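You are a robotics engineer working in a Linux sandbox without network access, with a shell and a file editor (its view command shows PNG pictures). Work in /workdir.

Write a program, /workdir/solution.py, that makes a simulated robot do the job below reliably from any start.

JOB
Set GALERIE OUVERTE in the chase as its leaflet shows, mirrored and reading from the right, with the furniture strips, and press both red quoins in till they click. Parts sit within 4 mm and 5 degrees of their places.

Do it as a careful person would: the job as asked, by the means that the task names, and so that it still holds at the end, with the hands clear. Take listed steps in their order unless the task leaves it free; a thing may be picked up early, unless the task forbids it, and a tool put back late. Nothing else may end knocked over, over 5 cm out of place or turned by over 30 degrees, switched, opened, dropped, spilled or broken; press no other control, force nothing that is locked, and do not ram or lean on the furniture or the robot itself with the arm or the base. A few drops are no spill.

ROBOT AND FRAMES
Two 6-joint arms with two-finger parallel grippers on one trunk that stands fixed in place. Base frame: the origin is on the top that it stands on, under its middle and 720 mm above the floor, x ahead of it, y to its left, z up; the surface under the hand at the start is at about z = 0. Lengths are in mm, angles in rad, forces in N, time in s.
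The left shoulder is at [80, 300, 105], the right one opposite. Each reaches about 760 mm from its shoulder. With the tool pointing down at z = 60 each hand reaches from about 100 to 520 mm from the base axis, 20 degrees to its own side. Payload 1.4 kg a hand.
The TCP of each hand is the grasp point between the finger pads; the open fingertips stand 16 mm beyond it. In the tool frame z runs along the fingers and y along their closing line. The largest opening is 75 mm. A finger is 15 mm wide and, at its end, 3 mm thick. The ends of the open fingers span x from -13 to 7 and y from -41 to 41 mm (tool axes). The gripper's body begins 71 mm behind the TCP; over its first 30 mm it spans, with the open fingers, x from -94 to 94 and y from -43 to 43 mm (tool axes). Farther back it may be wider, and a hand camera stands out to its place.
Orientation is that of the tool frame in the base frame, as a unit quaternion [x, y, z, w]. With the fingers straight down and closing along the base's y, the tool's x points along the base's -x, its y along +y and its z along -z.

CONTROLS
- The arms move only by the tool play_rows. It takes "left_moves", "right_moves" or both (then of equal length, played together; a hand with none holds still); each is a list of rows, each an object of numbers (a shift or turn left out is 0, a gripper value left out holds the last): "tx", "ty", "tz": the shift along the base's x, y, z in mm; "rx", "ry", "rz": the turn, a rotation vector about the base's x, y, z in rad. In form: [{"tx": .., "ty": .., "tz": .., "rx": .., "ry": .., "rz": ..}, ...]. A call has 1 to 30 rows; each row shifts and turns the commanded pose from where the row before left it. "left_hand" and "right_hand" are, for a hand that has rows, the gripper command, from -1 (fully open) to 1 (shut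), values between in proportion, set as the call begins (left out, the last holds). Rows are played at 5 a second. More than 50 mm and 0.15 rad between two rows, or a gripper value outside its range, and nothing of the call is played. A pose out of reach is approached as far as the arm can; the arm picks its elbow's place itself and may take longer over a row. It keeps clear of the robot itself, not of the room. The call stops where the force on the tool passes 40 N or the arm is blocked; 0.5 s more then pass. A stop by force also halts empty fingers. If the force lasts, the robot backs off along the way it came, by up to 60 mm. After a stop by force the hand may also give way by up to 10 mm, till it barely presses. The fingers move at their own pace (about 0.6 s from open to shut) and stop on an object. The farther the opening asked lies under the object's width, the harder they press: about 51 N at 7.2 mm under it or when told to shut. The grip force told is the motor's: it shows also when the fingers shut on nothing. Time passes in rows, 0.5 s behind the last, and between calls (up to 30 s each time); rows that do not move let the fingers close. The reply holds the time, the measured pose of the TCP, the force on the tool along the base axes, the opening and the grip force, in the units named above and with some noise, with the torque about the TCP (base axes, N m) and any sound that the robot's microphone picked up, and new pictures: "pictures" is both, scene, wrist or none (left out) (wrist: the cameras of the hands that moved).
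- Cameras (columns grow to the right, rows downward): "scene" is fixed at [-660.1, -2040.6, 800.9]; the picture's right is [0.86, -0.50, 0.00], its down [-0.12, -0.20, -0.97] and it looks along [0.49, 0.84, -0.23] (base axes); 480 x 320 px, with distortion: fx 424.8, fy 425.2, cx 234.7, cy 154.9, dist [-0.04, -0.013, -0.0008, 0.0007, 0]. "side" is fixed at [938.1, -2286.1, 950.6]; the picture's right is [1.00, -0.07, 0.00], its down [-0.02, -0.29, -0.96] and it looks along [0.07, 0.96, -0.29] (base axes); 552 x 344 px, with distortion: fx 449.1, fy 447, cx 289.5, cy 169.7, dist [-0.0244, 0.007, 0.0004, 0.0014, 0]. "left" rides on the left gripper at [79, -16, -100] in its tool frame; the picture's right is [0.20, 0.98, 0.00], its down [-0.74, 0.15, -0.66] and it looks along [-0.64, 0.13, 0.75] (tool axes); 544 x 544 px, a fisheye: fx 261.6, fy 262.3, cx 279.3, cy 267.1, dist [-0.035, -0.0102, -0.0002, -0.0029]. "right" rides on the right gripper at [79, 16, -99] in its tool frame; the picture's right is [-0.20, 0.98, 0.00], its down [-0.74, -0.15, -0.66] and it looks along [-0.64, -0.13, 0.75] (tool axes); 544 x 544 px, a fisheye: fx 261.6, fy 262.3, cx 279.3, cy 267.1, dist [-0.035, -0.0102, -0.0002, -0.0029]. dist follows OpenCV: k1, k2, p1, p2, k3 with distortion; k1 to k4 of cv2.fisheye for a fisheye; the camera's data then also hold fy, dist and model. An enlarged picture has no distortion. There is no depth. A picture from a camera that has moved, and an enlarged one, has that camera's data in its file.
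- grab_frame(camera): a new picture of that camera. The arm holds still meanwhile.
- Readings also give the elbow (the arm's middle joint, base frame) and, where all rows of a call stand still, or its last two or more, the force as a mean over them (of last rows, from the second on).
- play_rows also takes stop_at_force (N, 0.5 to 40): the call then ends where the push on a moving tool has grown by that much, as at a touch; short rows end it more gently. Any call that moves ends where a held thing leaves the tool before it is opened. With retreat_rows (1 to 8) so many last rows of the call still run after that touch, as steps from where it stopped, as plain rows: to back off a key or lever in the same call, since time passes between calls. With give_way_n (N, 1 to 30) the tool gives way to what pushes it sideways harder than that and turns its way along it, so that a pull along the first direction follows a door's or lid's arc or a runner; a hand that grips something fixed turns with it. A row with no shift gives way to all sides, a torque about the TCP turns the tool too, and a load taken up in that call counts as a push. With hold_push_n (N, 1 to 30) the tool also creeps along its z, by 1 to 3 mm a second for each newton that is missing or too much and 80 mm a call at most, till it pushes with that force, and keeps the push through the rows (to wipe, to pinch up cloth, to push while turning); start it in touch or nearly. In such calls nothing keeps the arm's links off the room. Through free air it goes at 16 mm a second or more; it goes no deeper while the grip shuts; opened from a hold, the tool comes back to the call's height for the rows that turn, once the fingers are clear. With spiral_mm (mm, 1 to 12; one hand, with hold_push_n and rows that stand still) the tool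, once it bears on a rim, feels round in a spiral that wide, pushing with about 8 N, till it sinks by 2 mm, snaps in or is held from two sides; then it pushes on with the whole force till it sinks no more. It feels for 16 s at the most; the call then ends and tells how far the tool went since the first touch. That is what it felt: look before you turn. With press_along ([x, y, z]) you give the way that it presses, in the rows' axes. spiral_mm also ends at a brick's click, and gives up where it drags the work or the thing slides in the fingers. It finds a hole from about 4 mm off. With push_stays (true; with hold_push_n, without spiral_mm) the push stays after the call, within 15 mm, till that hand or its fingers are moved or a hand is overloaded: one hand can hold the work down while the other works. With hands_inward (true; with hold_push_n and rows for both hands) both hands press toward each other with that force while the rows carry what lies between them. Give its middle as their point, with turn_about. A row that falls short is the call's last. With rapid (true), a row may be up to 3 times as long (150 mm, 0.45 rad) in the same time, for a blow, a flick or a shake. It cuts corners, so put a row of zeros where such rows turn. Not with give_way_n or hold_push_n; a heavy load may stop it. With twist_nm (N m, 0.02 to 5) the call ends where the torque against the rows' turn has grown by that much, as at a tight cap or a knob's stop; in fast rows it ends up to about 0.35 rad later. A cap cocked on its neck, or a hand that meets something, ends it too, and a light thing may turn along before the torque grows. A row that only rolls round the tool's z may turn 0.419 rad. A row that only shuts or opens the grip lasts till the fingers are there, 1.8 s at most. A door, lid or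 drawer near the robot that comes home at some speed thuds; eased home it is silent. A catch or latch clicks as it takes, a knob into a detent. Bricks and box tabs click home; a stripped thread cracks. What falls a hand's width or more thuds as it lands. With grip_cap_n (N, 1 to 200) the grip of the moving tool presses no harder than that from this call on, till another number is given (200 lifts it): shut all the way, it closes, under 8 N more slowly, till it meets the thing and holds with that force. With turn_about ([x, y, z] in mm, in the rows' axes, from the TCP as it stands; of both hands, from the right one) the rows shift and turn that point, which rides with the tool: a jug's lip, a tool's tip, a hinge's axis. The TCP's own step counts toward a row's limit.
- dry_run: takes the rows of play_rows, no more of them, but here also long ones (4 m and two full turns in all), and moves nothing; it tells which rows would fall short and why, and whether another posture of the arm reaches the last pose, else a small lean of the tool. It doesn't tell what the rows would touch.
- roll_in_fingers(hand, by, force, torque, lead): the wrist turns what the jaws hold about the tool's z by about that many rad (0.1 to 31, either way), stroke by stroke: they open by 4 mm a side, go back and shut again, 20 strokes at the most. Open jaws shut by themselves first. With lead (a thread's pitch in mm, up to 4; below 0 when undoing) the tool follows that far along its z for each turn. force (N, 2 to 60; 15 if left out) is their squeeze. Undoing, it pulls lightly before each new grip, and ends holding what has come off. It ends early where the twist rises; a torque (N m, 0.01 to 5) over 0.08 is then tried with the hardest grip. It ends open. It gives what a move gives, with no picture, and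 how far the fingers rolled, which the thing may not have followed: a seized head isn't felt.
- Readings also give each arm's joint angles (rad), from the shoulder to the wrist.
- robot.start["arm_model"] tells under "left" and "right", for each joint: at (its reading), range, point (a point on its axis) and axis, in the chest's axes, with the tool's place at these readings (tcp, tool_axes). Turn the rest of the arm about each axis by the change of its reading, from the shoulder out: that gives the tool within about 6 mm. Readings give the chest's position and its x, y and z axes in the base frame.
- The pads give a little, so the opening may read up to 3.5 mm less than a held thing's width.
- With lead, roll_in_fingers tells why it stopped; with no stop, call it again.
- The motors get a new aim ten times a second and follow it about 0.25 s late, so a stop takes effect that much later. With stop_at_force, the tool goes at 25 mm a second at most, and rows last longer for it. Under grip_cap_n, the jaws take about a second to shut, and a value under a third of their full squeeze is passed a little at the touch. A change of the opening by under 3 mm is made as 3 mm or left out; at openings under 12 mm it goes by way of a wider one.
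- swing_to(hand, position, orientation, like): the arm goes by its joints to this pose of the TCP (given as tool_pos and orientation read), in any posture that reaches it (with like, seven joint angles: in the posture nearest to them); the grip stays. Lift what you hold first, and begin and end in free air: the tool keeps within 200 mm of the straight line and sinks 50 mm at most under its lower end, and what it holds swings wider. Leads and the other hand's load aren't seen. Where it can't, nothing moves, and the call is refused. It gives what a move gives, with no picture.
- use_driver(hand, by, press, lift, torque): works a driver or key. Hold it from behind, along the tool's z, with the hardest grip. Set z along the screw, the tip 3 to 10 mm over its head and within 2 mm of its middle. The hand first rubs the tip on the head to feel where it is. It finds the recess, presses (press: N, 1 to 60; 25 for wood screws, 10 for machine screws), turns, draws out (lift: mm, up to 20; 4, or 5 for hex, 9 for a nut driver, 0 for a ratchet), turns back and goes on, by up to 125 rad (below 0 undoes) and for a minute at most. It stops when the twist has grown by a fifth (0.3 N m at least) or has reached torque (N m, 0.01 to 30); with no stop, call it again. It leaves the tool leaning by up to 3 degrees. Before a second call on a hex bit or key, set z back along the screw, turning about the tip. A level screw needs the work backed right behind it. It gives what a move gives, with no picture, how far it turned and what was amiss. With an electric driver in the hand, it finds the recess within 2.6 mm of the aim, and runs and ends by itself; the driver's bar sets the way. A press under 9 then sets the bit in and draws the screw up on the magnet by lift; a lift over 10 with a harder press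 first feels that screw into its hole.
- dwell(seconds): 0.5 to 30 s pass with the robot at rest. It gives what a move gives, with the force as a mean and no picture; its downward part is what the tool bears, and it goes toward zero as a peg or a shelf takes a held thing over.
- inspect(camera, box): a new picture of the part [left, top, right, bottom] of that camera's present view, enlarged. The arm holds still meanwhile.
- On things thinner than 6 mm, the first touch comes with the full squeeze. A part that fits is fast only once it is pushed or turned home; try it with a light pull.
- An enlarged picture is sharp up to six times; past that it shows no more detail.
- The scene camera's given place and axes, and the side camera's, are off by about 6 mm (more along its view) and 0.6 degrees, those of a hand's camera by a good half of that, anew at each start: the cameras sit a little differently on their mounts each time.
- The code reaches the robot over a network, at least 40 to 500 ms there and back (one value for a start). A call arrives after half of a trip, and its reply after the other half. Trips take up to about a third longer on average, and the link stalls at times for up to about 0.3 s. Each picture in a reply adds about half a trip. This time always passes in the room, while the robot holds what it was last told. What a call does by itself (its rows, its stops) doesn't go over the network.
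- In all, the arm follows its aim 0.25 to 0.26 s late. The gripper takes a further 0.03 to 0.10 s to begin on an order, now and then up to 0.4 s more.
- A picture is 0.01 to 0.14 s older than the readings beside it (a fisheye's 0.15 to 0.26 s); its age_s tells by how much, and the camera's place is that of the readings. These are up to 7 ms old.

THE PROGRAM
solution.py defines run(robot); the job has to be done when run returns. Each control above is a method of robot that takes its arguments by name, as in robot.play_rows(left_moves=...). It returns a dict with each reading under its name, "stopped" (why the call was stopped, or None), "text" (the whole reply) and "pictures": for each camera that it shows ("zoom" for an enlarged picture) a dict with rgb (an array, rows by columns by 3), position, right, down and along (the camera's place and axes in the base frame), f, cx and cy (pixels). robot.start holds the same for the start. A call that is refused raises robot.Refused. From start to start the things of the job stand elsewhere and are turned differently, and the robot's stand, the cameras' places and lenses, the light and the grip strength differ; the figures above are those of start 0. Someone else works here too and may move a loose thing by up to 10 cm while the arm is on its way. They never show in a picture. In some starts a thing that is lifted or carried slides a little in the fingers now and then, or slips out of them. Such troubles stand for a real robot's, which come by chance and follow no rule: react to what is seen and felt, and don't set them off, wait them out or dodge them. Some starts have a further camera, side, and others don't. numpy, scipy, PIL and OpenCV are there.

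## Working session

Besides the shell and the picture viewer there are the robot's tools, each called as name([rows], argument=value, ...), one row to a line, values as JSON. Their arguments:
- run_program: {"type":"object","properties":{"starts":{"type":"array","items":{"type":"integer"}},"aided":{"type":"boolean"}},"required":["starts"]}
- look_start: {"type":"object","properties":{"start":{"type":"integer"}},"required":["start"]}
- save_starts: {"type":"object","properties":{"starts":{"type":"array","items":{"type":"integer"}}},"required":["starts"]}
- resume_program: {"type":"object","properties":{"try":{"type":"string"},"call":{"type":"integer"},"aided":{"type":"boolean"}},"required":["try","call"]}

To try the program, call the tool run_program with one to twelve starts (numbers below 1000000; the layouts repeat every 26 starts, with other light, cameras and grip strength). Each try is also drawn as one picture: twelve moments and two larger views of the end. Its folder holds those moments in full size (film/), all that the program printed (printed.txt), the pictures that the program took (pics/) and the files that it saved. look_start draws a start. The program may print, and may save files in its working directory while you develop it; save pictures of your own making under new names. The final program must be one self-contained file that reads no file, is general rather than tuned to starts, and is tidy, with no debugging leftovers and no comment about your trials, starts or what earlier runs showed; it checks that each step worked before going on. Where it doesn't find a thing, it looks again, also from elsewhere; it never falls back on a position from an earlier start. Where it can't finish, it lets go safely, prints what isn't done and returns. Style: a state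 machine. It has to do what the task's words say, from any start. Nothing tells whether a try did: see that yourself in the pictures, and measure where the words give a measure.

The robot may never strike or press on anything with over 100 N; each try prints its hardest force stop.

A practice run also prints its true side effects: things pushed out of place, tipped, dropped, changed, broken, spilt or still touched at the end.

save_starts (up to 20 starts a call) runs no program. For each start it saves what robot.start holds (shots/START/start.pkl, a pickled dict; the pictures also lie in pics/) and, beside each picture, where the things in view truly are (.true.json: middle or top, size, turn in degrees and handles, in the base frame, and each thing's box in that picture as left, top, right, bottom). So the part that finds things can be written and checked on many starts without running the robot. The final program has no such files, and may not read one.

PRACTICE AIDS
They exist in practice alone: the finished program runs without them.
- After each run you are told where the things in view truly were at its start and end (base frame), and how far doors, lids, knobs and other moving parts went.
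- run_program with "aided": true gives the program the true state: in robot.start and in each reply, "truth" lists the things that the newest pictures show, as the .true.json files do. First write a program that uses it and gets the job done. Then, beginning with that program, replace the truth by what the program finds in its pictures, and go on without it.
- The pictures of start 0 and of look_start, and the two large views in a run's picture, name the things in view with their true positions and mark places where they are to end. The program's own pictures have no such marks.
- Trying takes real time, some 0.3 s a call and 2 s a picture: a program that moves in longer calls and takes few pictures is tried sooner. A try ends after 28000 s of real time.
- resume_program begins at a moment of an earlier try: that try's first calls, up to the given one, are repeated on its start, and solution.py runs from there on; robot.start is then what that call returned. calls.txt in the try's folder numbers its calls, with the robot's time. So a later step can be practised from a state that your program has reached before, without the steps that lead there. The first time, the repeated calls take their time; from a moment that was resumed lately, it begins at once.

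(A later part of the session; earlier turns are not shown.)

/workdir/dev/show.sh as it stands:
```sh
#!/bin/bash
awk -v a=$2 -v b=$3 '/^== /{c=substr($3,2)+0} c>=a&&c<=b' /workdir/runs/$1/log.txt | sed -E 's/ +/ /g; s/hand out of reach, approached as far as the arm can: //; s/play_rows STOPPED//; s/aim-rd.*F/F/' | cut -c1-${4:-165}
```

run_program(starts=[10,13,14,16,17,18,19,20,21,22,23,24])

```text
start 10: the program ran to its end; ended at 1890 s after 1144 calls; force stops 0; side effects: none; picture: runs/036_start10/film.png
truly, at the start (base frame, mm): iron chase middle [302.0, -146.0, 20.0], turned -90.0 degrees; letter g block middle [244.0, -377.0, 24.0], turned -93.0 degrees; letter a block middle [319.0, 219.0, 24.0], turned -90.0 degrees; letter l block middle [324.0, -376.0, 24.0], turned -87.0 degrees; letter e block middle [404.0, -375.0, 24.0], turned -91.0 degrees; letter r block middle [239.0, 218.0, 24.0], turned -88.0 degrees; letter i block middle [244.0, -437.0, 24.0], turned -92.0 degrees; letter e block middle [398.0, 285.0, 24.0], turned -89.0 degrees; long furniture strip middle [435.0, 65.0, 20.0], turned -90.0 degrees; letter o block middle [323.0, -316.0, 24.0], turned -92.0 degrees; letter u block middle [399.0, 220.0, 24.0], turned -89.0 degrees; letter v block middle [238.0, 283.0, 24.0], turned -93.0 degrees; letter e block middle [318.0, 284.0, 24.0], turned -90.0 degrees; letter r block middle [403.0, -315.0, 24.0], turned -87.0 degrees; letter t block middle [243.0, -317.0, 24.0], turned -91.0 degrees; letter e block middle [324.0, -436.0, 24.0], turned -88.0 degrees
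truly, at the end (base frame, mm): iron chase middle [302.0, -146.0, 20.0], turned -90.0 degrees; letter g block middle [351.0, -216.0, 27.0], turned -90.0 degrees; letter a block middle [351.0, -184.0, 27.0], turned -90.0 degrees; letter l block middle [351.0, -155.0, 27.0], turned -90.0 degrees; letter e block middle [350.0, -130.0, 27.0], turned -90.0 degrees; letter r block middle [291.0, -109.0, 27.0], turned -90.0 degrees; letter i block middle [350.0, -79.0, 27.0], turned -90.0 degrees; letter e block middle [291.0, -58.0, 27.0], turned -90.0 degrees; long furniture strip middle [261.0, -127.0, 30.0], turned -90.0 degrees; letter o block middle [292.0, -218.0, 27.0], turned -90.0 degrees; letter u block middle [292.0, -191.0, 27.0], turned -90.0 degrees; letter v block middle [291.0, -163.0, 27.0], turned -90.0 degrees; letter e block middle [291.0, -136.0, 27.0], turned -90.0 degrees; letter r block middle [350.0, -103.0, 27.0], turned -90.0 degrees; letter t block middle [291.0, -83.0, 27.0], turned -90.0 degrees; letter e block middle [350.0, -58.0, 27.0], turned -90.0 degrees
["part 17 (long strip) doesn't sit in its place", 'part 18 (quoin) has not clicked', 'part 19 (quoin) is not set'] t 1890

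start 13: the program ran to its end; ended at 1172 s after 713 calls; force stops 0; side effects: none; picture: runs/036_start13/film.png
truly, at the start (base frame, mm): iron chase middle [297.0, -119.0, 20.0], turned -88.0 degrees; letter g block middle [243.0, -351.0, 24.0], turned -91.0 degrees; letter a block middle [306.0, 246.0, 24.0], turned -88.0 degrees; letter l block middle [323.0, -349.0, 24.0], turned -85.0 degrees; letter e block middle [403.0, -346.0, 24.0], turned -89.0 degrees; letter r block middle [226.0, 244.0, 24.0], turned -86.0 degrees; letter i block middle [245.0, -411.0, 24.0], turned -90.0 degrees; letter e block middle [384.0, 313.0, 24.0], turned -87.0 degrees; long furniture strip middle [425.0, 94.0, 20.0], turned -88.0 degrees; letter o block middle [321.0, -289.0, 24.0], turned -90.0 degrees; letter u block middle [386.0, 248.0, 24.0], turned -87.0 degrees; letter v block middle [224.0, 309.0, 24.0], turned -91.0 degrees; letter e block middle [304.0, 311.0, 24.0], turned -88.0 degrees; letter r block middle [401.0, -287.0, 24.0], turned -85.0 degrees; letter t block middle [241.0, -291.0, 24.0], turned -89.0 degrees; letter e block middle [325.0, -409.0, 24.0], turned -86.0 degrees
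truly, at the end (base frame, mm): iron chase middle [297.0, -120.0, 20.0], turned -88.0 degrees; letter g block middle [347.0, -188.0, 27.0], turned -88.0 degrees; letter a block middle [346.0, -156.0, 27.0], turned -88.0 degrees; letter l block middle [345.0, -127.0, 27.0], turned -88.0 degrees; letter e block middle [344.0, -102.0, 27.0], turned -88.0 degrees; letter r block middle [285.0, -83.0, 27.0], turned -88.0 degrees; letter i block middle [343.0, -52.0, 27.0], turned -88.0 degrees; letter e block middle [283.0, -33.0, 27.0], turned -88.0 degrees; long furniture strip middle [256.0, -112.0, 23.0], turned -88.0 degrees; letter o block middle [288.0, -192.0, 27.0], turned -88.0 degrees; letter u block middle [287.0, -165.0, 27.0], turned -88.0 degrees; letter v block middle [286.0, -136.0, 27.0], turned -88.0 degrees; letter e block middle [285.0, -109.0, 27.0], turned -88.0 degrees; letter r block middle [344.0, -75.0, 27.0], turned -88.0 degrees; letter t block middle [284.0, -56.0, 27.0], turned -88.0 degrees; letter e block middle [342.0, -31.0, 27.0], turned -88.0 degrees
all done t 1172

start 14: the program ran to its end; ended at 1212 s after 769 calls; force stops 0; side effects: none; picture: runs/036_start14/film.png
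truly, at the start (base frame, mm): iron chase middle [291.0, -143.0, 20.0], turned -90.0 degrees; letter g block middle [232.0, -373.0, 24.0], turned -93.0 degrees; letter a block middle [309.0, 222.0, 24.0], turned -90.0 degrees; letter l block middle [312.0, -373.0, 24.0], turned -87.0 degrees; letter e block middle [392.0, -372.0, 24.0], turned -91.0 degrees; letter r block middle [229.0, 222.0, 24.0], turned -88.0 degrees; letter i block middle [232.0, -433.0, 24.0], turned -92.0 degrees; letter e block middle [389.0, 288.0, 24.0], turned -89.0 degrees; long furniture strip middle [425.0, 68.0, 20.0], turned -90.0 degrees; letter o block middle [311.0, -313.0, 24.0], turned -92.0 degrees; letter u block middle [389.0, 223.0, 24.0], turned -89.0 degrees; letter v block middle [229.0, 287.0, 24.0], turned -93.0 degrees; letter e block middle [309.0, 287.0, 24.0], turned -90.0 degrees; letter r block middle [391.0, -312.0, 24.0], turned -87.0 degrees; letter t block middle [231.0, -313.0, 24.0], turned -91.0 degrees; letter e block middle [312.0, -433.0, 24.0], turned -88.0 degrees
truly, at the end (base frame, mm): iron chase middle [291.0, -143.0, 20.0], turned -90.0 degrees; letter g block middle [340.0, -212.0, 27.0], turned -90.0 degrees; letter a block middle [340.0, -180.0, 27.0], turned -90.0 degrees; letter l block middle [339.0, -151.0, 27.0], turned -90.0 degrees; letter e block middle [339.0, -126.0, 27.0], turned -90.0 degrees; letter r block middle [280.0, -105.0, 27.0], turned -90.0 degrees; letter i block middle [339.0, -76.0, 27.0], turned 90.0 degrees; letter e block middle [279.0, -55.0, 27.0], turned -90.0 degrees; long furniture strip middle [250.0, -134.0, 23.0], turned -90.0 degrees; letter o block middle [281.0, -214.0, 27.0], turned -90.0 degrees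; letter u block middle [280.0, -187.0, 27.0], turned -90.0 degrees; letter v block middle [280.0, -159.0, 27.0], turned -90.0 degrees; letter e block middle [280.0, -132.0, 27.0], turned -90.0 degrees; letter r block middle [339.0, -99.0, 27.0], turned -90.0 degrees; letter t block middle [280.0, -79.0, 27.0], turned -90.0 degrees; letter e block middle [339.0, -55.0, 27.0], turned -90.0 degrees
all done t 1212

start 16: the program ran to its end; ended at 1393 s after 844 calls; force stops 0; side effects: none; picture: runs/036_start16/film.png
truly, at the start (base frame, mm): iron chase middle [288.0, -153.0, 20.0], turned -89.0 degrees; letter g block middle [234.0, -384.0, 24.0], turned -92.0 degrees; letter a block middle [300.0, 213.0, 24.0], turned -89.0 degrees; letter l block middle [314.0, -382.0, 24.0], turned -86.0 degrees; letter e block middle [394.0, -380.0, 24.0], turned -90.0 degrees; letter r block middle [220.0, 211.0, 24.0], turned -87.0 degrees; letter i block middle [235.0, -444.0, 24.0], turned -91.0 degrees; letter e block middle [378.0, 280.0, 24.0], turned -88.0 degrees; long furniture strip middle [419.0, 60.0, 20.0], turned -89.0 degrees; letter o block middle [312.0, -322.0, 24.0], turned -91.0 degrees; letter u block middle [380.0, 215.0, 24.0], turned -88.0 degrees; letter v block middle [219.0, 276.0, 24.0], turned -92.0 degrees; letter e block middle [299.0, 278.0, 24.0], turned -89.0 degrees; letter r block middle [392.0, -320.0, 24.0], turned -86.0 degrees; letter t block middle [232.0, -324.0, 24.0], turned -90.0 degrees; letter e block middle [315.0, -442.0, 24.0], turned -87.0 degrees
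truly, at the end (base frame, mm): iron chase middle [289.0, -153.0, 20.0], turned -89.0 degrees; letter g block middle [339.0, -221.0, 27.0], turned -89.0 degrees; letter a block middle [338.0, -189.0, 27.0], turned -89.0 degrees; letter l block middle [337.0, -160.0, 27.0], turned -89.0 degrees; letter e block middle [337.0, -135.0, 27.0], turned -89.0 degrees; letter r block middle [277.0, -115.0, 27.0], turned -89.0 degrees; letter i block middle [335.0, -85.0, 27.0], turned -89.0 degrees; letter e block middle [276.0, -65.0, 27.0], turned -89.0 degrees; long furniture strip middle [248.0, -146.0, 23.0], turned -89.0 degrees; letter o block middle [279.0, -225.0, 27.0], turned -89.0 degrees; letter u block middle [279.0, -198.0, 27.0], turned -89.0 degrees; letter v block middle [278.0, -169.0, 27.0], turned -89.0 degrees; letter e block middle [278.0, -142.0, 27.0], turned -89.0 degrees; letter r block middle [336.0, -108.0, 27.0], turned -89.0 degrees; letter t block middle [276.0, -89.0, 27.0], turned -89.0 degrees; letter e block middle [335.0, -64.0, 27.0], turned -89.0 degrees
all done t 1394

start 17: the program ran to its end; ended at 1354 s after 850 calls; force stops 0; side effects: none; picture: runs/036_start17/film.png
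truly, at the start (base frame, mm): iron chase middle [294.0, -155.0, 20.0], turned -91.0 degrees; letter g block middle [232.0, -384.0, 24.0], turned -94.0 degrees; letter a block middle [318.0, 210.0, 24.0], turned -91.0 degrees; letter l block middle [312.0, -385.0, 24.0], turned -88.0 degrees; letter e block middle [392.0, -386.0, 24.0], turned -92.0 degrees; letter r block middle [238.0, 211.0, 24.0], turned -89.0 degrees; letter i block middle [231.0, -444.0, 24.0], turned -93.0 degrees; letter e block middle [399.0, 274.0, 24.0], turned -90.0 degrees; long furniture strip middle [432.0, 54.0, 20.0], turned -91.0 degrees; letter o block middle [312.0, -325.0, 24.0], turned -93.0 degrees; letter u block middle [398.0, 209.0, 24.0], turned -90.0 degrees; letter v block middle [239.0, 276.0, 24.0], turned -94.0 degrees; letter e block middle [319.0, 275.0, 24.0], turned -91.0 degrees; letter r block middle [392.0, -326.0, 24.0], turned -88.0 degrees; letter t block middle [232.0, -324.0, 24.0], turned -92.0 degrees; letter e block middle [311.0, -445.0, 24.0], turned -89.0 degrees
truly, at the end (base frame, mm): iron chase middle [296.0, -156.0, 20.0], turned -90.0 degrees; letter g block middle [344.0, -226.0, 27.0], turned -90.0 degrees; letter a block middle [344.0, -194.0, 27.0], turned -90.0 degrees; letter l block middle [344.0, -164.0, 27.0], turned -90.0 degrees; letter e block middle [344.0, -140.0, 27.0], turned -90.0 degrees; letter r block middle [285.0, -118.0, 27.0], turned -90.0 degrees; letter i block middle [345.0, -89.0, 27.0], turned -90.0 degrees; letter e block middle [285.0, -68.0, 27.0], turned -90.0 degrees; long furniture strip middle [256.0, -148.0, 23.0], turned -90.0 degrees; letter o block middle [285.0, -227.0, 27.0], turned -90.0 degrees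; letter u block middle [285.0, -200.0, 27.0], turned -90.0 degrees; letter v block middle [285.0, -172.0, 27.0], turned -90.0 degrees; letter e block middle [285.0, -145.0, 27.0], turned -90.0 degrees; letter r block middle [344.0, -113.0, 27.0], turned -90.0 degrees; letter t block middle [285.0, -92.0, 27.0], turned -90.0 degrees; letter e block middle [345.0, -69.0, 27.0], turned -90.0 degrees
all done t 1354

start 18: the program ran to its end; ended at 1131 s after 686 calls; force stops 0; side effects: none; picture: runs/036_start18/film.png
truly, at the start (base frame, mm): iron chase middle [286.0, -113.0, 20.0], turned -88.0 degrees; letter g block middle [235.0, -346.0, 24.0], turned -91.0 degrees; letter a block middle [293.0, 252.0, 24.0], turned -88.0 degrees; letter l block middle [315.0, -343.0, 24.0], turned -85.0 degrees; letter e block middle [395.0, -340.0, 24.0], turned -89.0 degrees; letter r block middle [213.0, 249.0, 24.0], turned -86.0 degrees; letter i block middle [237.0, -406.0, 24.0], turned -90.0 degrees; letter e block middle [370.0, 320.0, 24.0], turned -87.0 degrees; long furniture strip middle [413.0, 101.0, 20.0], turned -88.0 degrees; letter o block middle [313.0, -283.0, 24.0], turned -90.0 degrees; letter u block middle [373.0, 255.0, 24.0], turned -87.0 degrees; letter v block middle [210.0, 314.0, 24.0], turned -91.0 degrees; letter e block middle [290.0, 317.0, 24.0], turned -88.0 degrees; letter r block middle [393.0, -280.0, 24.0], turned -85.0 degrees; letter t block middle [233.0, -286.0, 24.0], turned -89.0 degrees; letter e block middle [317.0, -403.0, 24.0], turned -86.0 degrees
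truly, at the end (base frame, mm): iron chase middle [287.0, -114.0, 20.0], turned -88.0 degrees; letter g block middle [337.0, -182.0, 27.0], turned -88.0 degrees; letter a block middle [336.0, -150.0, 27.0], turned -88.0 degrees; letter l block middle [335.0, -120.0, 27.0], turned -88.0 degrees; letter e block middle [334.0, -96.0, 27.0], turned -88.0 degrees; letter r block middle [274.0, -77.0, 27.0], turned -88.0 degrees; letter i block middle [332.0, -45.0, 27.0], turned -88.0 degrees; letter e block middle [272.0, -26.0, 27.0], turned -88.0 degrees; long furniture strip middle [246.0, -107.0, 23.0], turned -88.0 degrees; letter o block middle [278.0, -186.0, 27.0], turned -88.0 degrees; letter u block middle [277.0, -159.0, 27.0], turned -88.0 degrees; letter v block middle [276.0, -130.0, 27.0], turned -88.0 degrees; letter e block middle [275.0, -103.0, 27.0], turned -88.0 degrees; letter r block middle [333.0, -69.0, 27.0], turned -88.0 degrees; letter t block middle [273.0, -50.0, 27.0], turned -88.0 degrees; letter e block middle [331.0, -24.0, 27.0], turned -88.0 degrees
all done t 1131

start 19: the program ran to its end; ended at 1331 s after 723 calls; force stops 0; side effects: none; picture: runs/036_start19/film.png
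truly, at the start (base frame, mm): iron chase middle [282.0, -143.0, 20.0], turned -91.0 degrees; letter g block middle [217.0, -372.0, 24.0], turned -94.0 degrees; letter a block middle [309.0, 222.0, 24.0], turned -91.0 degrees; letter l block middle [297.0, -373.0, 24.0], turned -88.0 degrees; letter e block middle [377.0, -375.0, 24.0], turned -92.0 degrees; letter r block middle [229.0, 223.0, 24.0], turned -89.0 degrees; letter i block middle [216.0, -432.0, 24.0], turned -93.0 degrees; letter e block middle [390.0, 285.0, 24.0], turned -90.0 degrees; long furniture strip middle [421.0, 64.0, 20.0], turned -91.0 degrees; letter o block middle [299.0, -313.0, 24.0], turned -93.0 degrees; letter u block middle [389.0, 220.0, 24.0], turned -90.0 degrees; letter v block middle [230.0, 288.0, 24.0], turned -94.0 degrees; letter e block middle [310.0, 287.0, 24.0], turned -91.0 degrees; letter r block middle [379.0, -315.0, 24.0], turned -88.0 degrees; letter t block middle [219.0, -312.0, 24.0], turned -92.0 degrees; letter e block middle [296.0, -433.0, 24.0], turned -89.0 degrees
truly, at the end (base frame, mm): iron chase middle [282.0, -144.0, 20.0], turned -91.0 degrees; letter g block middle [329.0, -214.0, 27.0], turned -91.0 degrees; letter a block middle [330.0, -182.0, 27.0], turned -91.0 degrees; letter l block middle [330.0, -153.0, 27.0], turned -91.0 degrees; letter e block middle [331.0, -128.0, 27.0], turned -91.0 degrees; letter r block middle [272.0, -105.0, 27.0], turned -91.0 degrees; letter i block middle [331.0, -78.0, 27.0], turned -91.0 degrees; letter e block middle [273.0, -56.0, 27.0], turned -91.0 degrees; long furniture strip middle [242.0, -134.0, 23.0], turned -91.0 degrees; letter o block middle [270.0, -215.0, 27.0], turned -91.0 degrees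; letter u block middle [270.0, -188.0, 27.0], turned -91.0 degrees; letter v block middle [271.0, -159.0, 27.0], turned -91.0 degrees; letter e block middle [271.0, -132.0, 27.0], turned -91.0 degrees; letter r block middle [331.0, -101.0, 27.0], turned -91.0 degrees; letter t block middle [272.0, -79.0, 27.0], turned -91.0 degrees; letter e block middle [332.0, -57.0, 27.0], turned -91.0 degrees
all done t 1330

start 20: the program ran to its end; ended at 1132 s after 705 calls; force stops 0; side effects: none; picture: runs/036_start20/film.png
truly, at the start (base frame, mm): iron chase middle [287.0, -115.0, 20.0], turned -91.0 degrees; letter g block middle [223.0, -343.0, 24.0], turned -94.0 degrees; letter a block middle [314.0, 250.0, 24.0], turned -91.0 degrees; letter l block middle [303.0, -345.0, 24.0], turned -88.0 degrees; letter e block middle [383.0, -346.0, 24.0], turned -92.0 degrees; letter r block middle [234.0, 252.0, 24.0], turned -89.0 degrees; letter i block middle [221.0, -403.0, 24.0], turned -93.0 degrees; letter e block middle [396.0, 313.0, 24.0], turned -90.0 degrees; long furniture strip middle [426.0, 93.0, 20.0], turned -91.0 degrees; letter o block middle [304.0, -285.0, 24.0], turned -93.0 degrees; letter u block middle [394.0, 248.0, 24.0], turned -90.0 degrees; letter v block middle [236.0, 317.0, 24.0], turned -94.0 degrees; letter e block middle [316.0, 315.0, 24.0], turned -91.0 degrees; letter r block middle [384.0, -286.0, 24.0], turned -88.0 degrees; letter t block middle [224.0, -283.0, 24.0], turned -92.0 degrees; letter e block middle [301.0, -405.0, 24.0], turned -89.0 degrees
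truly, at the end (base frame, mm): iron chase middle [288.0, -115.0, 20.0], turned -91.0 degrees; letter g block middle [335.0, -185.0, 27.0], turned -91.0 degrees; letter a block middle [335.0, -153.0, 27.0], turned -91.0 degrees; letter l block middle [336.0, -124.0, 27.0], turned -91.0 degrees; letter e block middle [336.0, -99.0, 27.0], turned -91.0 degrees; letter r block middle [277.0, -77.0, 27.0], turned -91.0 degrees; letter i block middle [337.0, -49.0, 27.0], turned -91.0 degrees; letter e block middle [278.0, -27.0, 27.0], turned -91.0 degrees; long furniture strip middle [247.0, -106.0, 23.0], turned -91.0 degrees; letter o block middle [275.0, -186.0, 27.0], turned -91.0 degrees; letter u block middle [276.0, -159.0, 27.0], turned -91.0 degrees; letter v block middle [276.0, -131.0, 27.0], turned -91.0 degrees; letter e block middle [277.0, -104.0, 27.0], turned -91.0 degrees; letter r block middle [337.0, -73.0, 27.0], turned -91.0 degrees; letter t block middle [278.0, -51.0, 27.0], turned -91.0 degrees; letter e block middle [338.0, -28.0, 27.0], turned -91.0 degrees
all done t 1132

start 21: the program ran to its end; ended at 1377 s after 783 calls; force stops 0; side effects: none; picture: runs/036_start21/film.png
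truly, at the start (base frame, mm): iron chase middle [282.0, -156.0, 20.0], turned -90.0 degrees; letter g block middle [221.0, -385.0, 24.0], turned -93.0 degrees; letter a block middle [305.0, 209.0, 24.0], turned -90.0 degrees; letter l block middle [301.0, -386.0, 24.0], turned -87.0 degrees; letter e block middle [381.0, -386.0, 24.0], turned -91.0 degrees; letter r block middle [225.0, 210.0, 24.0], turned -88.0 degrees; letter i block middle [221.0, -445.0, 24.0], turned -92.0 degrees; letter e block middle [385.0, 274.0, 24.0], turned -89.0 degrees; long furniture strip middle [419.0, 53.0, 20.0], turned -90.0 degrees; letter o block middle [301.0, -326.0, 24.0], turned -92.0 degrees; letter u block middle [385.0, 209.0, 24.0], turned -89.0 degrees; letter v block middle [225.0, 275.0, 24.0], turned -93.0 degrees; letter e block middle [305.0, 274.0, 24.0], turned -90.0 degrees; letter r block middle [381.0, -326.0, 24.0], turned -87.0 degrees; letter t block middle [221.0, -325.0, 24.0], turned -91.0 degrees; letter e block middle [301.0, -446.0, 24.0], turned -88.0 degrees
truly, at the end (base frame, mm): iron chase middle [283.0, -156.0, 20.0], turned -90.0 degrees; letter g block middle [330.0, -226.0, 27.0], turned -90.0 degrees; letter a block middle [331.0, -194.0, 27.0], turned -90.0 degrees; letter l block middle [331.0, -165.0, 27.0], turned -90.0 degrees; letter e block middle [331.0, -140.0, 27.0], turned -90.0 degrees; letter r block middle [272.0, -118.0, 27.0], turned -90.0 degrees; letter i block middle [331.0, -90.0, 27.0], turned -90.0 degrees; letter e block middle [272.0, -68.0, 27.0], turned -90.0 degrees; long furniture strip middle [242.0, -147.0, 23.0], turned -90.0 degrees; letter o block middle [271.0, -227.0, 27.0], turned -90.0 degrees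; letter u block middle [271.0, -200.0, 27.0], turned -90.0 degrees; letter v block middle [271.0, -172.0, 27.0], turned -90.0 degrees; letter e block middle [272.0, -145.0, 27.0], turned -90.0 degrees; letter r block middle [331.0, -113.0, 27.0], turned -90.0 degrees; letter t block middle [272.0, -92.0, 27.0], turned -90.0 degrees; letter e block middle [331.0, -67.0, 27.0], turned -90.0 degrees
all done t 1377

start 22: the program ran to its end; ended at 1053 s after 668 calls; force stops 0; side effects: none; picture: runs/036_start22/film.png
truly, at the start (base frame, mm): iron chase middle [273.0, -146.0, 20.0], turned -91.0 degrees; letter g block middle [207.0, -374.0, 24.0], turned -94.0 degrees; letter a block middle [302.0, 219.0, 24.0], turned -91.0 degrees; letter l block middle [287.0, -376.0, 24.0], turned -88.0 degrees; letter e block middle [367.0, -378.0, 24.0], turned -92.0 degrees; letter r block middle [222.0, 221.0, 24.0], turned -89.0 degrees; letter i block middle [206.0, -434.0, 24.0], turned -93.0 degrees; letter e block middle [384.0, 282.0, 24.0], turned -90.0 degrees; long furniture strip middle [413.0, 61.0, 20.0], turned -91.0 degrees; letter o block middle [289.0, -316.0, 24.0], turned -93.0 degrees; letter u block middle [382.0, 217.0, 24.0], turned -90.0 degrees; letter v block middle [224.0, 286.0, 24.0], turned -94.0 degrees; letter e block middle [304.0, 284.0, 24.0], turned -91.0 degrees; letter r block middle [369.0, -318.0, 24.0], turned -88.0 degrees; letter t block middle [209.0, -314.0, 24.0], turned -92.0 degrees; letter e block middle [286.0, -436.0, 24.0], turned -89.0 degrees
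truly, at the end (base frame, mm): iron chase middle [274.0, -146.0, 20.0], turned -91.0 degrees; letter g block middle [321.0, -217.0, 27.0], turned -91.0 degrees; letter a block middle [321.0, -185.0, 27.0], turned -91.0 degrees; letter l block middle [322.0, -156.0, 27.0], turned -91.0 degrees; letter e block middle [323.0, -131.0, 27.0], turned -91.0 degrees; letter r block middle [264.0, -108.0, 27.0], turned -91.0 degrees; letter i block middle [324.0, -81.0, 27.0], turned -91.0 degrees; letter e block middle [265.0, -58.0, 27.0], turned -91.0 degrees; long furniture strip middle [234.0, -137.0, 23.0], turned -91.0 degrees; letter o block middle [262.0, -217.0, 27.0], turned -91.0 degrees; letter u block middle [262.0, -190.0, 27.0], turned -91.0 degrees; letter v block middle [263.0, -162.0, 27.0], turned -91.0 degrees; letter e block middle [263.0, -135.0, 27.0], turned -91.0 degrees; letter r block middle [323.0, -104.0, 27.0], turned -91.0 degrees; letter t block middle [264.0, -82.0, 27.0], turned -91.0 degrees; letter e block middle [324.0, -60.0, 27.0], turned -91.0 degrees
all done t 1052

start 23: the program ran to its end; ended at 1642 s after 851 calls; force stops 1, the hardest at 40 N; side effects: none; picture: runs/036_start23/film.png
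truly, at the start (base frame, mm): iron chase middle [278.0, -140.0, 20.0], turned -90.0 degrees; letter g block middle [217.0, -370.0, 24.0], turned -93.0 degrees; letter a block middle [298.0, 225.0, 24.0], turned -90.0 degrees; letter l block middle [297.0, -370.0, 24.0], turned -87.0 degrees; letter e block middle [377.0, -370.0, 24.0], turned -91.0 degrees; letter r block middle [218.0, 225.0, 24.0], turned -88.0 degrees; letter i block middle [217.0, -430.0, 24.0], turned -92.0 degrees; letter e block middle [379.0, 290.0, 24.0], turned -89.0 degrees; long furniture strip middle [413.0, 70.0, 20.0], turned -90.0 degrees; letter o block middle [297.0, -310.0, 24.0], turned -92.0 degrees; letter u block middle [378.0, 225.0, 24.0], turned -89.0 degrees; letter v block middle [219.0, 290.0, 24.0], turned -93.0 degrees; letter e block middle [299.0, 290.0, 24.0], turned -90.0 degrees; letter r block middle [377.0, -310.0, 24.0], turned -87.0 degrees; letter t block middle [217.0, -310.0, 24.0], turned -91.0 degrees; letter e block middle [297.0, -430.0, 24.0], turned -88.0 degrees
truly, at the end (base frame, mm): iron chase middle [279.0, -140.0, 20.0], turned -90.0 degrees; letter g block middle [326.0, -210.0, 27.0], turned -90.0 degrees; letter a block middle [326.0, -178.0, 27.0], turned -90.0 degrees; letter l block middle [326.0, -148.0, 27.0], turned -90.0 degrees; letter e block middle [326.0, -124.0, 27.0], turned -90.0 degrees; letter r block middle [267.0, -102.0, 27.0], turned -90.0 degrees; letter i block middle [327.0, -73.0, 27.0], turned 90.0 degrees; letter e block middle [267.0, -52.0, 27.0], turned -90.0 degrees; long furniture strip middle [238.0, -131.0, 23.0], turned -90.0 degrees; letter o block middle [267.0, -212.0, 27.0], turned -90.0 degrees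; letter u block middle [267.0, -185.0, 27.0], turned -90.0 degrees; letter v block middle [267.0, -156.0, 27.0], turned -90.0 degrees; letter e block middle [267.0, -129.0, 27.0], turned -90.0 degrees; letter r block middle [326.0, -97.0, 27.0], turned -90.0 degrees; letter t block middle [267.0, -76.0, 27.0], turned -90.0 degrees; letter e block middle [327.0, -52.0, 27.0], turned -90.0 degrees
all done t 1642

start 24: the program ran to its end; ended at 1159 s after 734 calls; force stops 0; side effects: none; picture: runs/036_start24/film.png
truly, at the start (base frame, mm): iron chase middle [274.0, -115.0, 20.0], turned -91.0 degrees; letter g block middle [209.0, -343.0, 24.0], turned -94.0 degrees; letter a block middle [301.0, 250.0, 24.0], turned -91.0 degrees; letter l block middle [289.0, -345.0, 24.0], turned -88.0 degrees; letter e block middle [369.0, -347.0, 24.0], turned -92.0 degrees; letter r block middle [221.0, 252.0, 24.0], turned -89.0 degrees; letter i block middle [208.0, -403.0, 24.0], turned -93.0 degrees; letter e block middle [383.0, 313.0, 24.0], turned -90.0 degrees; long furniture strip middle [413.0, 93.0, 20.0], turned -91.0 degrees; letter o block middle [290.0, -285.0, 24.0], turned -93.0 degrees; letter u block middle [381.0, 248.0, 24.0], turned -90.0 degrees; letter v block middle [223.0, 317.0, 24.0], turned -94.0 degrees; letter e block middle [303.0, 315.0, 24.0], turned -91.0 degrees; letter r block middle [370.0, -287.0, 24.0], turned -88.0 degrees; letter t block middle [210.0, -283.0, 24.0], turned -92.0 degrees; letter e block middle [288.0, -405.0, 24.0], turned -89.0 degrees
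truly, at the end (base frame, mm): iron chase middle [274.0, -115.0, 20.0], turned -91.0 degrees; letter g block middle [321.0, -185.0, 27.0], turned -91.0 degrees; letter a block middle [322.0, -153.0, 27.0], turned -91.0 degrees; letter l block middle [322.0, -124.0, 27.0], turned -91.0 degrees; letter e block middle [323.0, -100.0, 27.0], turned -91.0 degrees; letter r block middle [264.0, -77.0, 27.0], turned -91.0 degrees; letter i block middle [324.0, -49.0, 27.0], turned -91.0 degrees; letter e block middle [265.0, -27.0, 27.0], turned -91.0 degrees; long furniture strip middle [234.0, -105.0, 23.0], turned -91.0 degrees; letter o block middle [262.0, -186.0, 27.0], turned -91.0 degrees; letter u block middle [262.0, -159.0, 27.0], turned -91.0 degrees; letter v block middle [263.0, -131.0, 27.0], turned -91.0 degrees; letter e block middle [263.0, -104.0, 27.0], turned -91.0 degrees; letter r block middle [323.0, -72.0, 27.0], turned -91.0 degrees; letter t block middle [264.0, -51.0, 27.0], turned -91.0 degrees; letter e block middle [324.0, -28.0, 27.0], turned -91.0 degrees
all done t 1159
```

```bash
cd /workdir/dev; grep -n "('long strip', 16)" ../runs/036_start10/log.txt | head -1; ./show.sh 036_start10 690 900 150 | grep -v "travel\|look c" | head -120
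```

```text
713:== PICK c626 t1028 ('long strip', 16)
== CHOOSE c690 t1147 
== INSPECT c690 t1147 ('quoin', 18)
== CHOOSE c692 t1151 
== CHECK c692 t1151 ('long strip', 16)
 unsure long strip [135.1 0.48 0.25] [0. 0. 0. 0. 0. 0.]
 off slot [ 2.6 0. -0. 0. -0. -2.1]
== CHOOSE c694 t1156 
 route right quoin [ 475. -405.] toolyaw 0 open 72 lean -0.00 tilt 0.0>0.0 chase 0.0s
== PICK c694 t1156 ('quoin', 18)
 unsure quoin [121.96 1. 1. ] [ 0. -0. -0. -0. -0. 0.]
 creep c697(1) r err [-0.9 1.4 1.3 0.3 0. 0.1] F [ 2.4 -0.5 0.7] w 72.0
== SET c698 t1166 ('quoin', 18)
 carry c701(3) r err [-1. 0.3 2.7 0. 0. -0. ] F [0.8 0.3 0.6] w 49.1
 held quoin [95. 0.73 0.59] [-0.5 -0.1 -0.3 0. 0.1 -0.1]
 creep c703(1) r err [-0.6 0.4 0.1 -0.2 -0.3 -0.1] F [-2.4 -1.6 -1.1] w 49.1
 creep c705(2) r err [-0.1 -0.2 -0.1 -0.3 -0.2 -0.1] F [-1.1 0.1 -0.3] w 49.1
 creep c706(1) r err [-4.2 -1. 0.7 -0.5 0.4 0.1] F [-3.3 -0.9 -1.2] w 49.1
 creep c712(6) r err [-2.9 0.3 5.2 0.3 -0. 0.2] F [-2.1 -3.2 6. ] w 49.1
SET: the quoin doesn't go in
== RECOVER c712 t1188 ('quoin', 18)
== PUT_ASIDE c712 t1188 ('quoin', 18)
 carry c715(3) r err [-0.1 -0.6 2.8 -0.1 0.3 0.1] F [1.3 1.8 1.1] w 49.1
 held quoin [96. 0.79 0.78] [-0.2 -0.1 0.1 -0. -0.1 0. ]
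 creep c718(2) r err [-0.5 -0.8 0.3 -0.1 0. 0. ] F [ 0.3 -2.1 0.1] w 49.1
== CHOOSE c720 t1201 
== INSPECT c720 t1201 ('quoin', 18)
== CHOOSE c723 t1204 
== CHECK c723 t1204 ('long strip', 16)
 unsure long strip [143.45 0.36 0.17] [0. 0. 0. 0. 0. 0.]
CHECK: the long strip doesn't show clearly
 off slot [ 4.9 0.6 -0. 0. -0. -3.5]
== RECOVER c725 t1210 ('long strip', 16)
== CHOOSE c727 t1216 
== CHECK c727 t1216 ('long strip', 16)
 unsure long strip [143.31 0.58 0.23] [-0. 1.4 -0. 0. 0. 0.1]
CHECK: the long strip is off its place, with no room for the fingers
 off slot [-0.6 13. 6.8 0. -0. -1.3]
== RECOVER c728 t1216 ('long strip', 16)
== CHOOSE c730 t1226 
== CHECK c730 t1226 ('long strip', 16)
 unsure long strip [194.58 0.52 0.51] [ 0.1 -1.4 -0. 0. 0. 0.2]
CHECK: the long strip doesn't show clearly
 off slot [-0.3 12. 6.8 0. -0. -0.9]
== RECOVER c731 t1226 ('long strip', 16)
== CHOOSE c733 t1234 
== CHECK c733 t1234 ('long strip', 16)
 unsure long strip [194. 0.54 0.53] [ 0. 0.1 -0. 0. 0. -0. ]
CHECK: the long strip doesn't show clearly
 off slot [-0.3 12. 6.8 0. -0. -0.9]
== RECOVER c734 t1234 ('long strip', 16)
== CHOOSE c736 t1241 
== CHECK c736 t1241 ('long strip', 16)
 unsure long strip [217.81 0.74 0.73] [-0. 0.2 -0. 0. 0. 0. ]
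CHECK: the long strip is off its place, with no room for the fingers
 off slot [-0.6 13. 6.8 0. -0. -1.2]
== RECOVER c737 t1241 ('long strip', 16)
== CHOOSE c739 t1248 
== CHECK c739 t1248 ('long strip', 16)
 unsure long strip [194.73 0.57 0.5 ] [-0. 0.6 -0. 0. 0. -0. ]
CHECK: the long strip doesn't show clearly
 off slot [-0.4 14.7 6.8 0. -0. -1.2]
== RECOVER c740 t1248 ('long strip', 16)
== CHOOSE c742 t1253 
== CHECK c742 t1253 ('long strip', 16)
 unsure long strip [193.7 0.54 0.5 ] [-0. -0.1 -0. 0. -0. -0. ]
 off slot [ 2.5 0. -0. 0. -0. -2.2]
== CHOOSE c743 t1253 
 route right quoin [235. 50.] toolyaw 0 open 72 lean -0.00 tilt 0.0>0.0 chase 0.0s
== PICK c743 t1253 ('quoin', 18)
 unsure quoin [121.13 0.98 0.98] [ 0.2 -0.8 0. -0. 0. -0.3]
 creep c747(2) r err [ 0. 0.5 -0.2 0.2 0.1 0. ] F [0.9 0.3 1.4] w 72.0
== SET c748 t1266 ('quoin', 18)
 carry c751(3) r err [-0.6 0.7 0.7 -0.3 0.1 -0.3] F [ 0.8 1.4 -0.4] w 49.1
 held quoin [92. 0.68 0.59] [-0.8 -0.1 -0.4 0. 0.1 -0.1]
 creep c753(1) r err [-0.4 0.1 0.1 -0.2 -0.5 -0. ] F [-1.8 -0.4 -1. ] w 49.1
 creep c755(2) r err [ 0.6 -0.1 0.9 0.3 -0. -0.1] F [-1.4 0. 0.4] w 49.1
 creep c756(1) r err [-5.7 -1.2 1.8 -0.2 0.9 0.1] F [-2.7 0.9 -1.8] w 49.1
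 creep c762(6) r err [-2.7 0.3 7.8 -0.6 0. -0.1] F [-5.3 -4.4 8. ] w 49.1
SET: the quoin doesn't go in
== RECOVER c762 t1286 ('quoin', 18)
== PUT_ASIDE c762 t1286 ('quoin', 18)
 carry c765(3) r err [ 0.1 -0.9 0.6 -0. -0.1 -0.1] F [0.7 0.1 0.5] w 49.1
 held quoin [92. 0.79 0.78] [-0.2 -0.1 0.1 -0. -0. 0. ]
 creep c768(2) r err [ 0.2 0. 0.3 0. -0. -0.2] F [ 1.2 0.5 -0.1] w 49.1
== CHOOSE c770 t1299 
== INSPECT c770 t1299 ('quoin', 18)
== CHOOSE c773 t1302 
== CHECK c773 t1302 ('long strip', 16)
 unsure long strip [137.5 0.37 0.18] [0. 0. 0. 0. 0. 0.]
CHECK: the long strip doesn't show clearly
 off slot [ 4.9 0.5 -0. 0. -0. -3.6]
== RECOVER c775 t1308 ('long strip', 16)
== CHOOSE c777 t1314 
== CHECK c777 t1314 ('long strip', 16)
 unsure long strip [143.71 0.61 0.26] [-0.1 1.3 -0. 0. 0. 0.1]
 off slot [ 2.4 0. -0. 0. -0. -2.1]
== CHOOSE c778 t1314 
 route right quoin [235. 51.] toolyaw -0 open 72 lean -0.00 tilt 0.0>0.0 chase 0.0s
== PICK c778 t1314 ('quoin', 18)
 unsure quoin [121.84 0.99 0.99] [ 0. -0.7 0. -0. 0. -0.1]
 creep c782(2) r err [-0.3 0.3 -0.7 0.2 0. 0.2] F [-0.1 0.2 0.6] w 72.0
== SET c783 t1328 ('quoin', 18)
 carry c786(3) r err [-0.5 0.8 2. -0. 0.1 0.1] F [ 0.2 1.2 -0.3] w 49.1
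 held quoin [90. 0.66 0.58] [-1. -0.1 -0.6 -0. 0.2 0. ]
 creep c789(2) r err [ 0.6 0.4 0.4 -0.1 0.1 -0.4] F [-2.2 -0.9 -0.9] w 49.1
 creep c791(2) r err [-0. 0.4 0.6 0.2 -0.2 0.1] F [ 2.1 -0.9 2.3] w 49.1
 creep c792(1) r err [-4.2 -0.4 2.2 -0.2 0.4 0.2] F [-4.7 -2.5 -0.1] w 49.1
 creep c798(6) r err [-2.9 1.1 7.9 -0.1 -0.1 -0.1] F [-1.6 -3.1 8.3] w 49.1
SET: the quoin doesn't go in
== RECOVER c798 t1350 ('quoin', 18)
== PUT_ASIDE c798 t1350 ('quoin', 18)
 carry c801(3) r err [-0.2 -0.2 2.7 -0. -0.1 0.2] F [-4.7 -9.1 -2.9] w 49.1
 held quoin [93. 0.77 0.76] [-0.3 -0.1 0.1 -0.1 -0.1 0.1]
 creep c804(2) r err [-0.2 0.2 0.9 0.2 -0.1 -0.1] F [-1.9 -1.9 0.4] w 49.1
== CHOOSE c806 t1363 
== INSPECT c806 t1363 ('quoin', 18)
== CHOOSE c809 t1366 
 route right quoin [235. 50.] toolyaw -0 open 72 lean -0.00 tilt 0.0>0.0 chase 0.0s
== PICK c809 t1366 ('quoin', 18)
 unsure quoin [121.7 0.99 0.99] [ 0.2 -0.4 0. -0. 0. 0. ]
```

View /workdir/runs/036_start10/film.png

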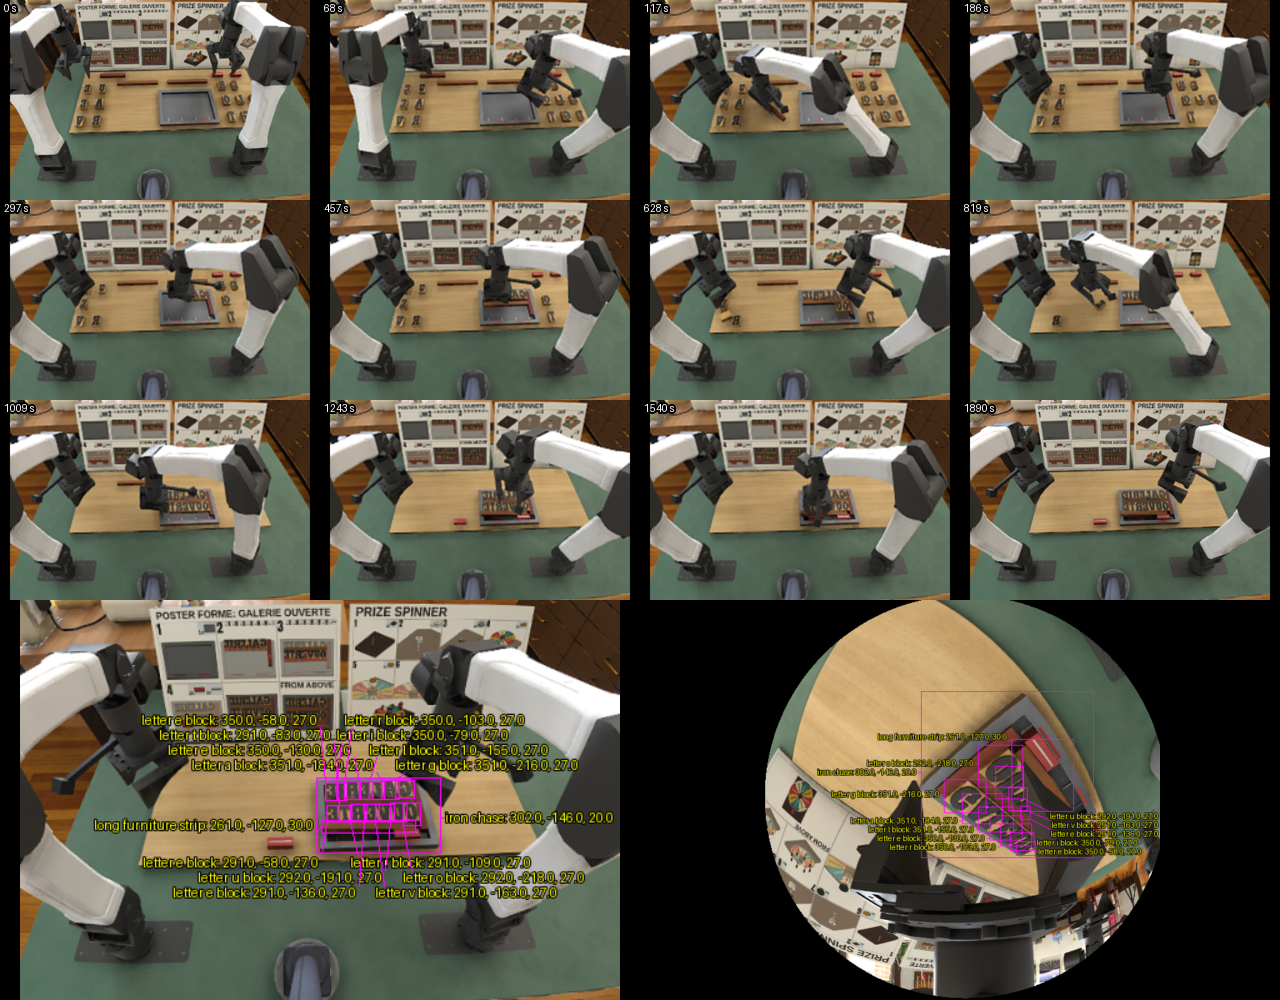

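```bash
cd /workdir/dev; ./show.sh 036_start10 626 690 150 | grep -v "travel" | head -90
```

```text
== CHOOSE c626 t1028 
 route left long strip [437. 66.] toolyaw 90 open 39 lean 0.00 tilt 0.0>0.0 ('aside', array([360., 26.]), -90) 0.5s
== PICK c626 t1028 ('long strip', 16)
 look c629 n 323 0.81 innov [ 1.3 0.1 -1.3 -0.2 0.2 0.1] 0.2s low: []
 unsure long strip [152.14 0.73 0.61] [-1.4 -0.3 -0. -0. -0. 0.2]
 creep c631(2) l err [-1.1 -0.6 -0.7 0.3 -0.2 0.1] F [-1.6 1. 1.5] w 39.5
== PUT_ASIDE c632 t1040 ('long strip', 16)
 carry c635(3) l err [-0.3 0.5 -2.3 0.1 0.3 0.2] F [10.6 -8.7 2.1] w 16.0
 look c636 n 909 0.80 innov [ 1.3 0.1 0.3 -0.1 -0.1 0. ] 0.5s low: ['chase 212 0.58']
 held long strip [126.31 0.76 0.75] [-0.5 -0.2 0.5 -0.3 -0.2 0.2]
 creep c637(1) l err [ 0.1 0.7 1.4 0.1 -0.1 0.1] F [0.1 0.1 1.5] w 16.0
== CHOOSE c639 t1052 
 route right long strip [360. 26.] toolyaw 0 open 39 lean -0.00 tilt 0.0>0.0 chase 0.0s
== PICK c639 t1052 ('long strip', 16)
 look c643 n 1159 0.86 innov [ 1.3 -0. 0.2 0.1 -0. -0. ] 0.5s low: ['G 40 0.50']
 unsure long strip [135.39 0.88 0.88] [-0.8 0.9 -0. -0. 0. 0.2]
 creep c644(1) r err [-0.5 -1.4 -1.1 -0.5 0.3 0.1] F [1.8 1.2 0.4] w 39.1
== SET c645 t1061 ('long strip', 16)
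 INJECTED drop of long strip at about [ 260. -122. 93.]
 carry c649(4) r err [ 1.1 0.2 26.8 -0.2 -0.1 -0.2] F [1.8 0.8 0. ] w 0.0
SET: the long strip has slipped out of the fingers
== RECOVER c649 t1069 ('long strip', 16)
 look c651 n 1560 0.87 innov [-0.3 -1.3 0.6 0.1 0.2 -0. ] 6.1s low: ['E 87 0.60']
 NEW long strip [ 252. -126. 26.] 1 up [-0. 0.1 1. ]
== CHOOSE c651 t1070 
== INSPECT c651 t1070 ('long strip', 16)
 look c653 n 1949 0.90 innov [-0.6 -0. 0.1 -0. 0. 0.3] 0.6s low: []
== CHOOSE c653 t1080 
== CHECK c653 t1080 ('long strip', 16)
 look c655 n 1863 0.85 innov [-0.3 -0.8 0.1 0. 0. -0.1] 1.8s low: []
 unsure long strip [208.77 0.74 0.73] [ 0.6 -2. 0. -0. -0. 0.9]
 off slot [-8.2 -0. 3.2 0. -0. 1.6]
== PUSH c655 t1083 ('long strip', 16)
 creep c657(1) r err [-0.6 0.5 2.4 0.5 0.1 -0.3] F [ 0.5 -0.5 1.5] w 0.0
 creep c659(2) r err [-0.9 -0. -1.4 -0.4 -0. 0.1] F [ 0.3 -0.9 0.2] w 0.0
 creep c660(1) r err [-2.6 -1.2 0.6 -0.1 -0.2 0.2] F [-2.6 -0.5 0.1] w 0.0
 creep c661(1) r err [ 1.1 0.1 0.6 0. -0.3 0.2] F [2.5 1.4 0.7] w 0.0
== CHECK c662 t1095 ('long strip', 16)
 look c663 n 1510 0.88 innov [ 0.1 0. -0.8 0. -0.3 0. ] 1.7s low: ['long strip 109 0.46']
 unsure long strip [109.91 0.46 0.19] [0. 0. 0. 0. 0. 0.]
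 off slot [ 1.2 0. -0. 0. -0. -0.7]
== CHOOSE c663 t1095 
 route right quoin [ 474. -314.] toolyaw 0 open 72 lean -0.00 tilt 0.0>0.0 chase 0.0s
== PICK c663 t1095 ('quoin', 17)
 look c665 n 386 0.97 innov [ 1.4 -1.7 -1.1 0.2 -0.1 0.1] 0.2s low: []
 unsure quoin [121.93 1. 1. ] [-1. -0.1 -0. -0. -0. 0. ]
 creep c666(1) r err [-1.4 -0.1 0.5 0.1 0.2 0.3] F [-10.4 1.1 -1.5] w 72.2
== SET c667 t1104 ('quoin', 17)
 carry c670(3) r err [-0.3 0.1 2.7 0.1 0.2 0.1] F [-0.6 -0.4 0.3] w 49.1
 look c671 n 1444 0.81 innov [-0. -0.9 0. 0.1 -0.1 0.2] 4.8s low: ['long strip 129 0.46']
 held quoin [81. 0.69 0.58] [-1.2 -0.1 -0.8 -0.1 0.3 0.1]
 creep c672(1) r err [ 0.3 -0.7 -0.1 -0.4 -0.1 -0.1] F [-1.8 0.4 -1.3] w 49.1
 creep c674(2) r err [ 0.8 -0.3 -0.6 0.1 -0.2 -0. ] F [0.8 0.8 0.9] w 49.1
 creep c675(1) r err [-4.4 -0.9 -0.1 -0.3 0.7 0.1] F [-5. -0.1 -1.4] w 49.1
 creep c677(2) r err [-2. -0.3 -0.8 0.2 0.3 -0. ] F [ 1.6 0.6 -0.3] w 49.1
 look c678 n 1275 0.72 innov [-0.5 0.1 0. -0.1 0.3 0. ] 3.9s low: ['R 46 0.50', 'E 66 0.55', 'long strip 145 0.06']
 held quoin [68. 0.88 0.88] [-0.1 -0. -0.1 -0. 0. 0. ]
== CHECK c680 t1130 ('quoin', 17)
 look c681 n 1485 0.82 innov [ 0.3 0.7 -0.2 0.1 -0.4 0.3] 3.5s low: ['long strip 141 0.45']
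 unsure quoin [91.25 0.96 0.95] [ 0.5 -0.1 0. -0. -0. 0.3]
 off slot [-1.6 -0. 2.2 0. -0. 0.3]
== CHOOSE c681 t1130 
 route right quoin [ 473. -405.] toolyaw 0 open 72 lean -0.00 tilt 0.0>0.0 chase 0.0s
== PICK c681 t1130 ('quoin', 18)
 look c683 n 206 1.00 innov [ 0. 0. -0.7 -0. -0. 0.1] 0.2s low: []
 unsure quoin [121.05 1. 1. ] [-0.2 0.7 -0. -0. -0. -0. ]
 creep c684(1) r err [-0.6 0.9 -0.4 0. 0.4 -0. ] F [ 3.7 -0.2 0.3] w 72.0
== SET c685 t1140 ('quoin', 18)
 INJECTED drop of quoin at about [ 473. -404. 83.]
 carry c688(3) r err [ 235.5 -313.4 10.8 0. -0.2 -0.4] F [ 2.4 -1.2 1.6] w 0.0
SET: the quoin has slipped out of the fingers
== RECOVER c688 t1144 ('quoin', 18)
 look c690 n 312 0.86 innov [ 0.2 -1.6 -1.4 0.3 0.2 -0.4] 2.0s low: []
 NEW quoin [ 475. -405. 21.] 0 up [ 0. -0. 1.]
== CHOOSE c690 t1147 
== INSPECT c690 t1147 ('quoin', 18)
 look c692 n 1843 0.88 innov [-0. -1. -0. 0.1 0.1 -0.1] 2.1s low: ['long strip 51 0.18']
```

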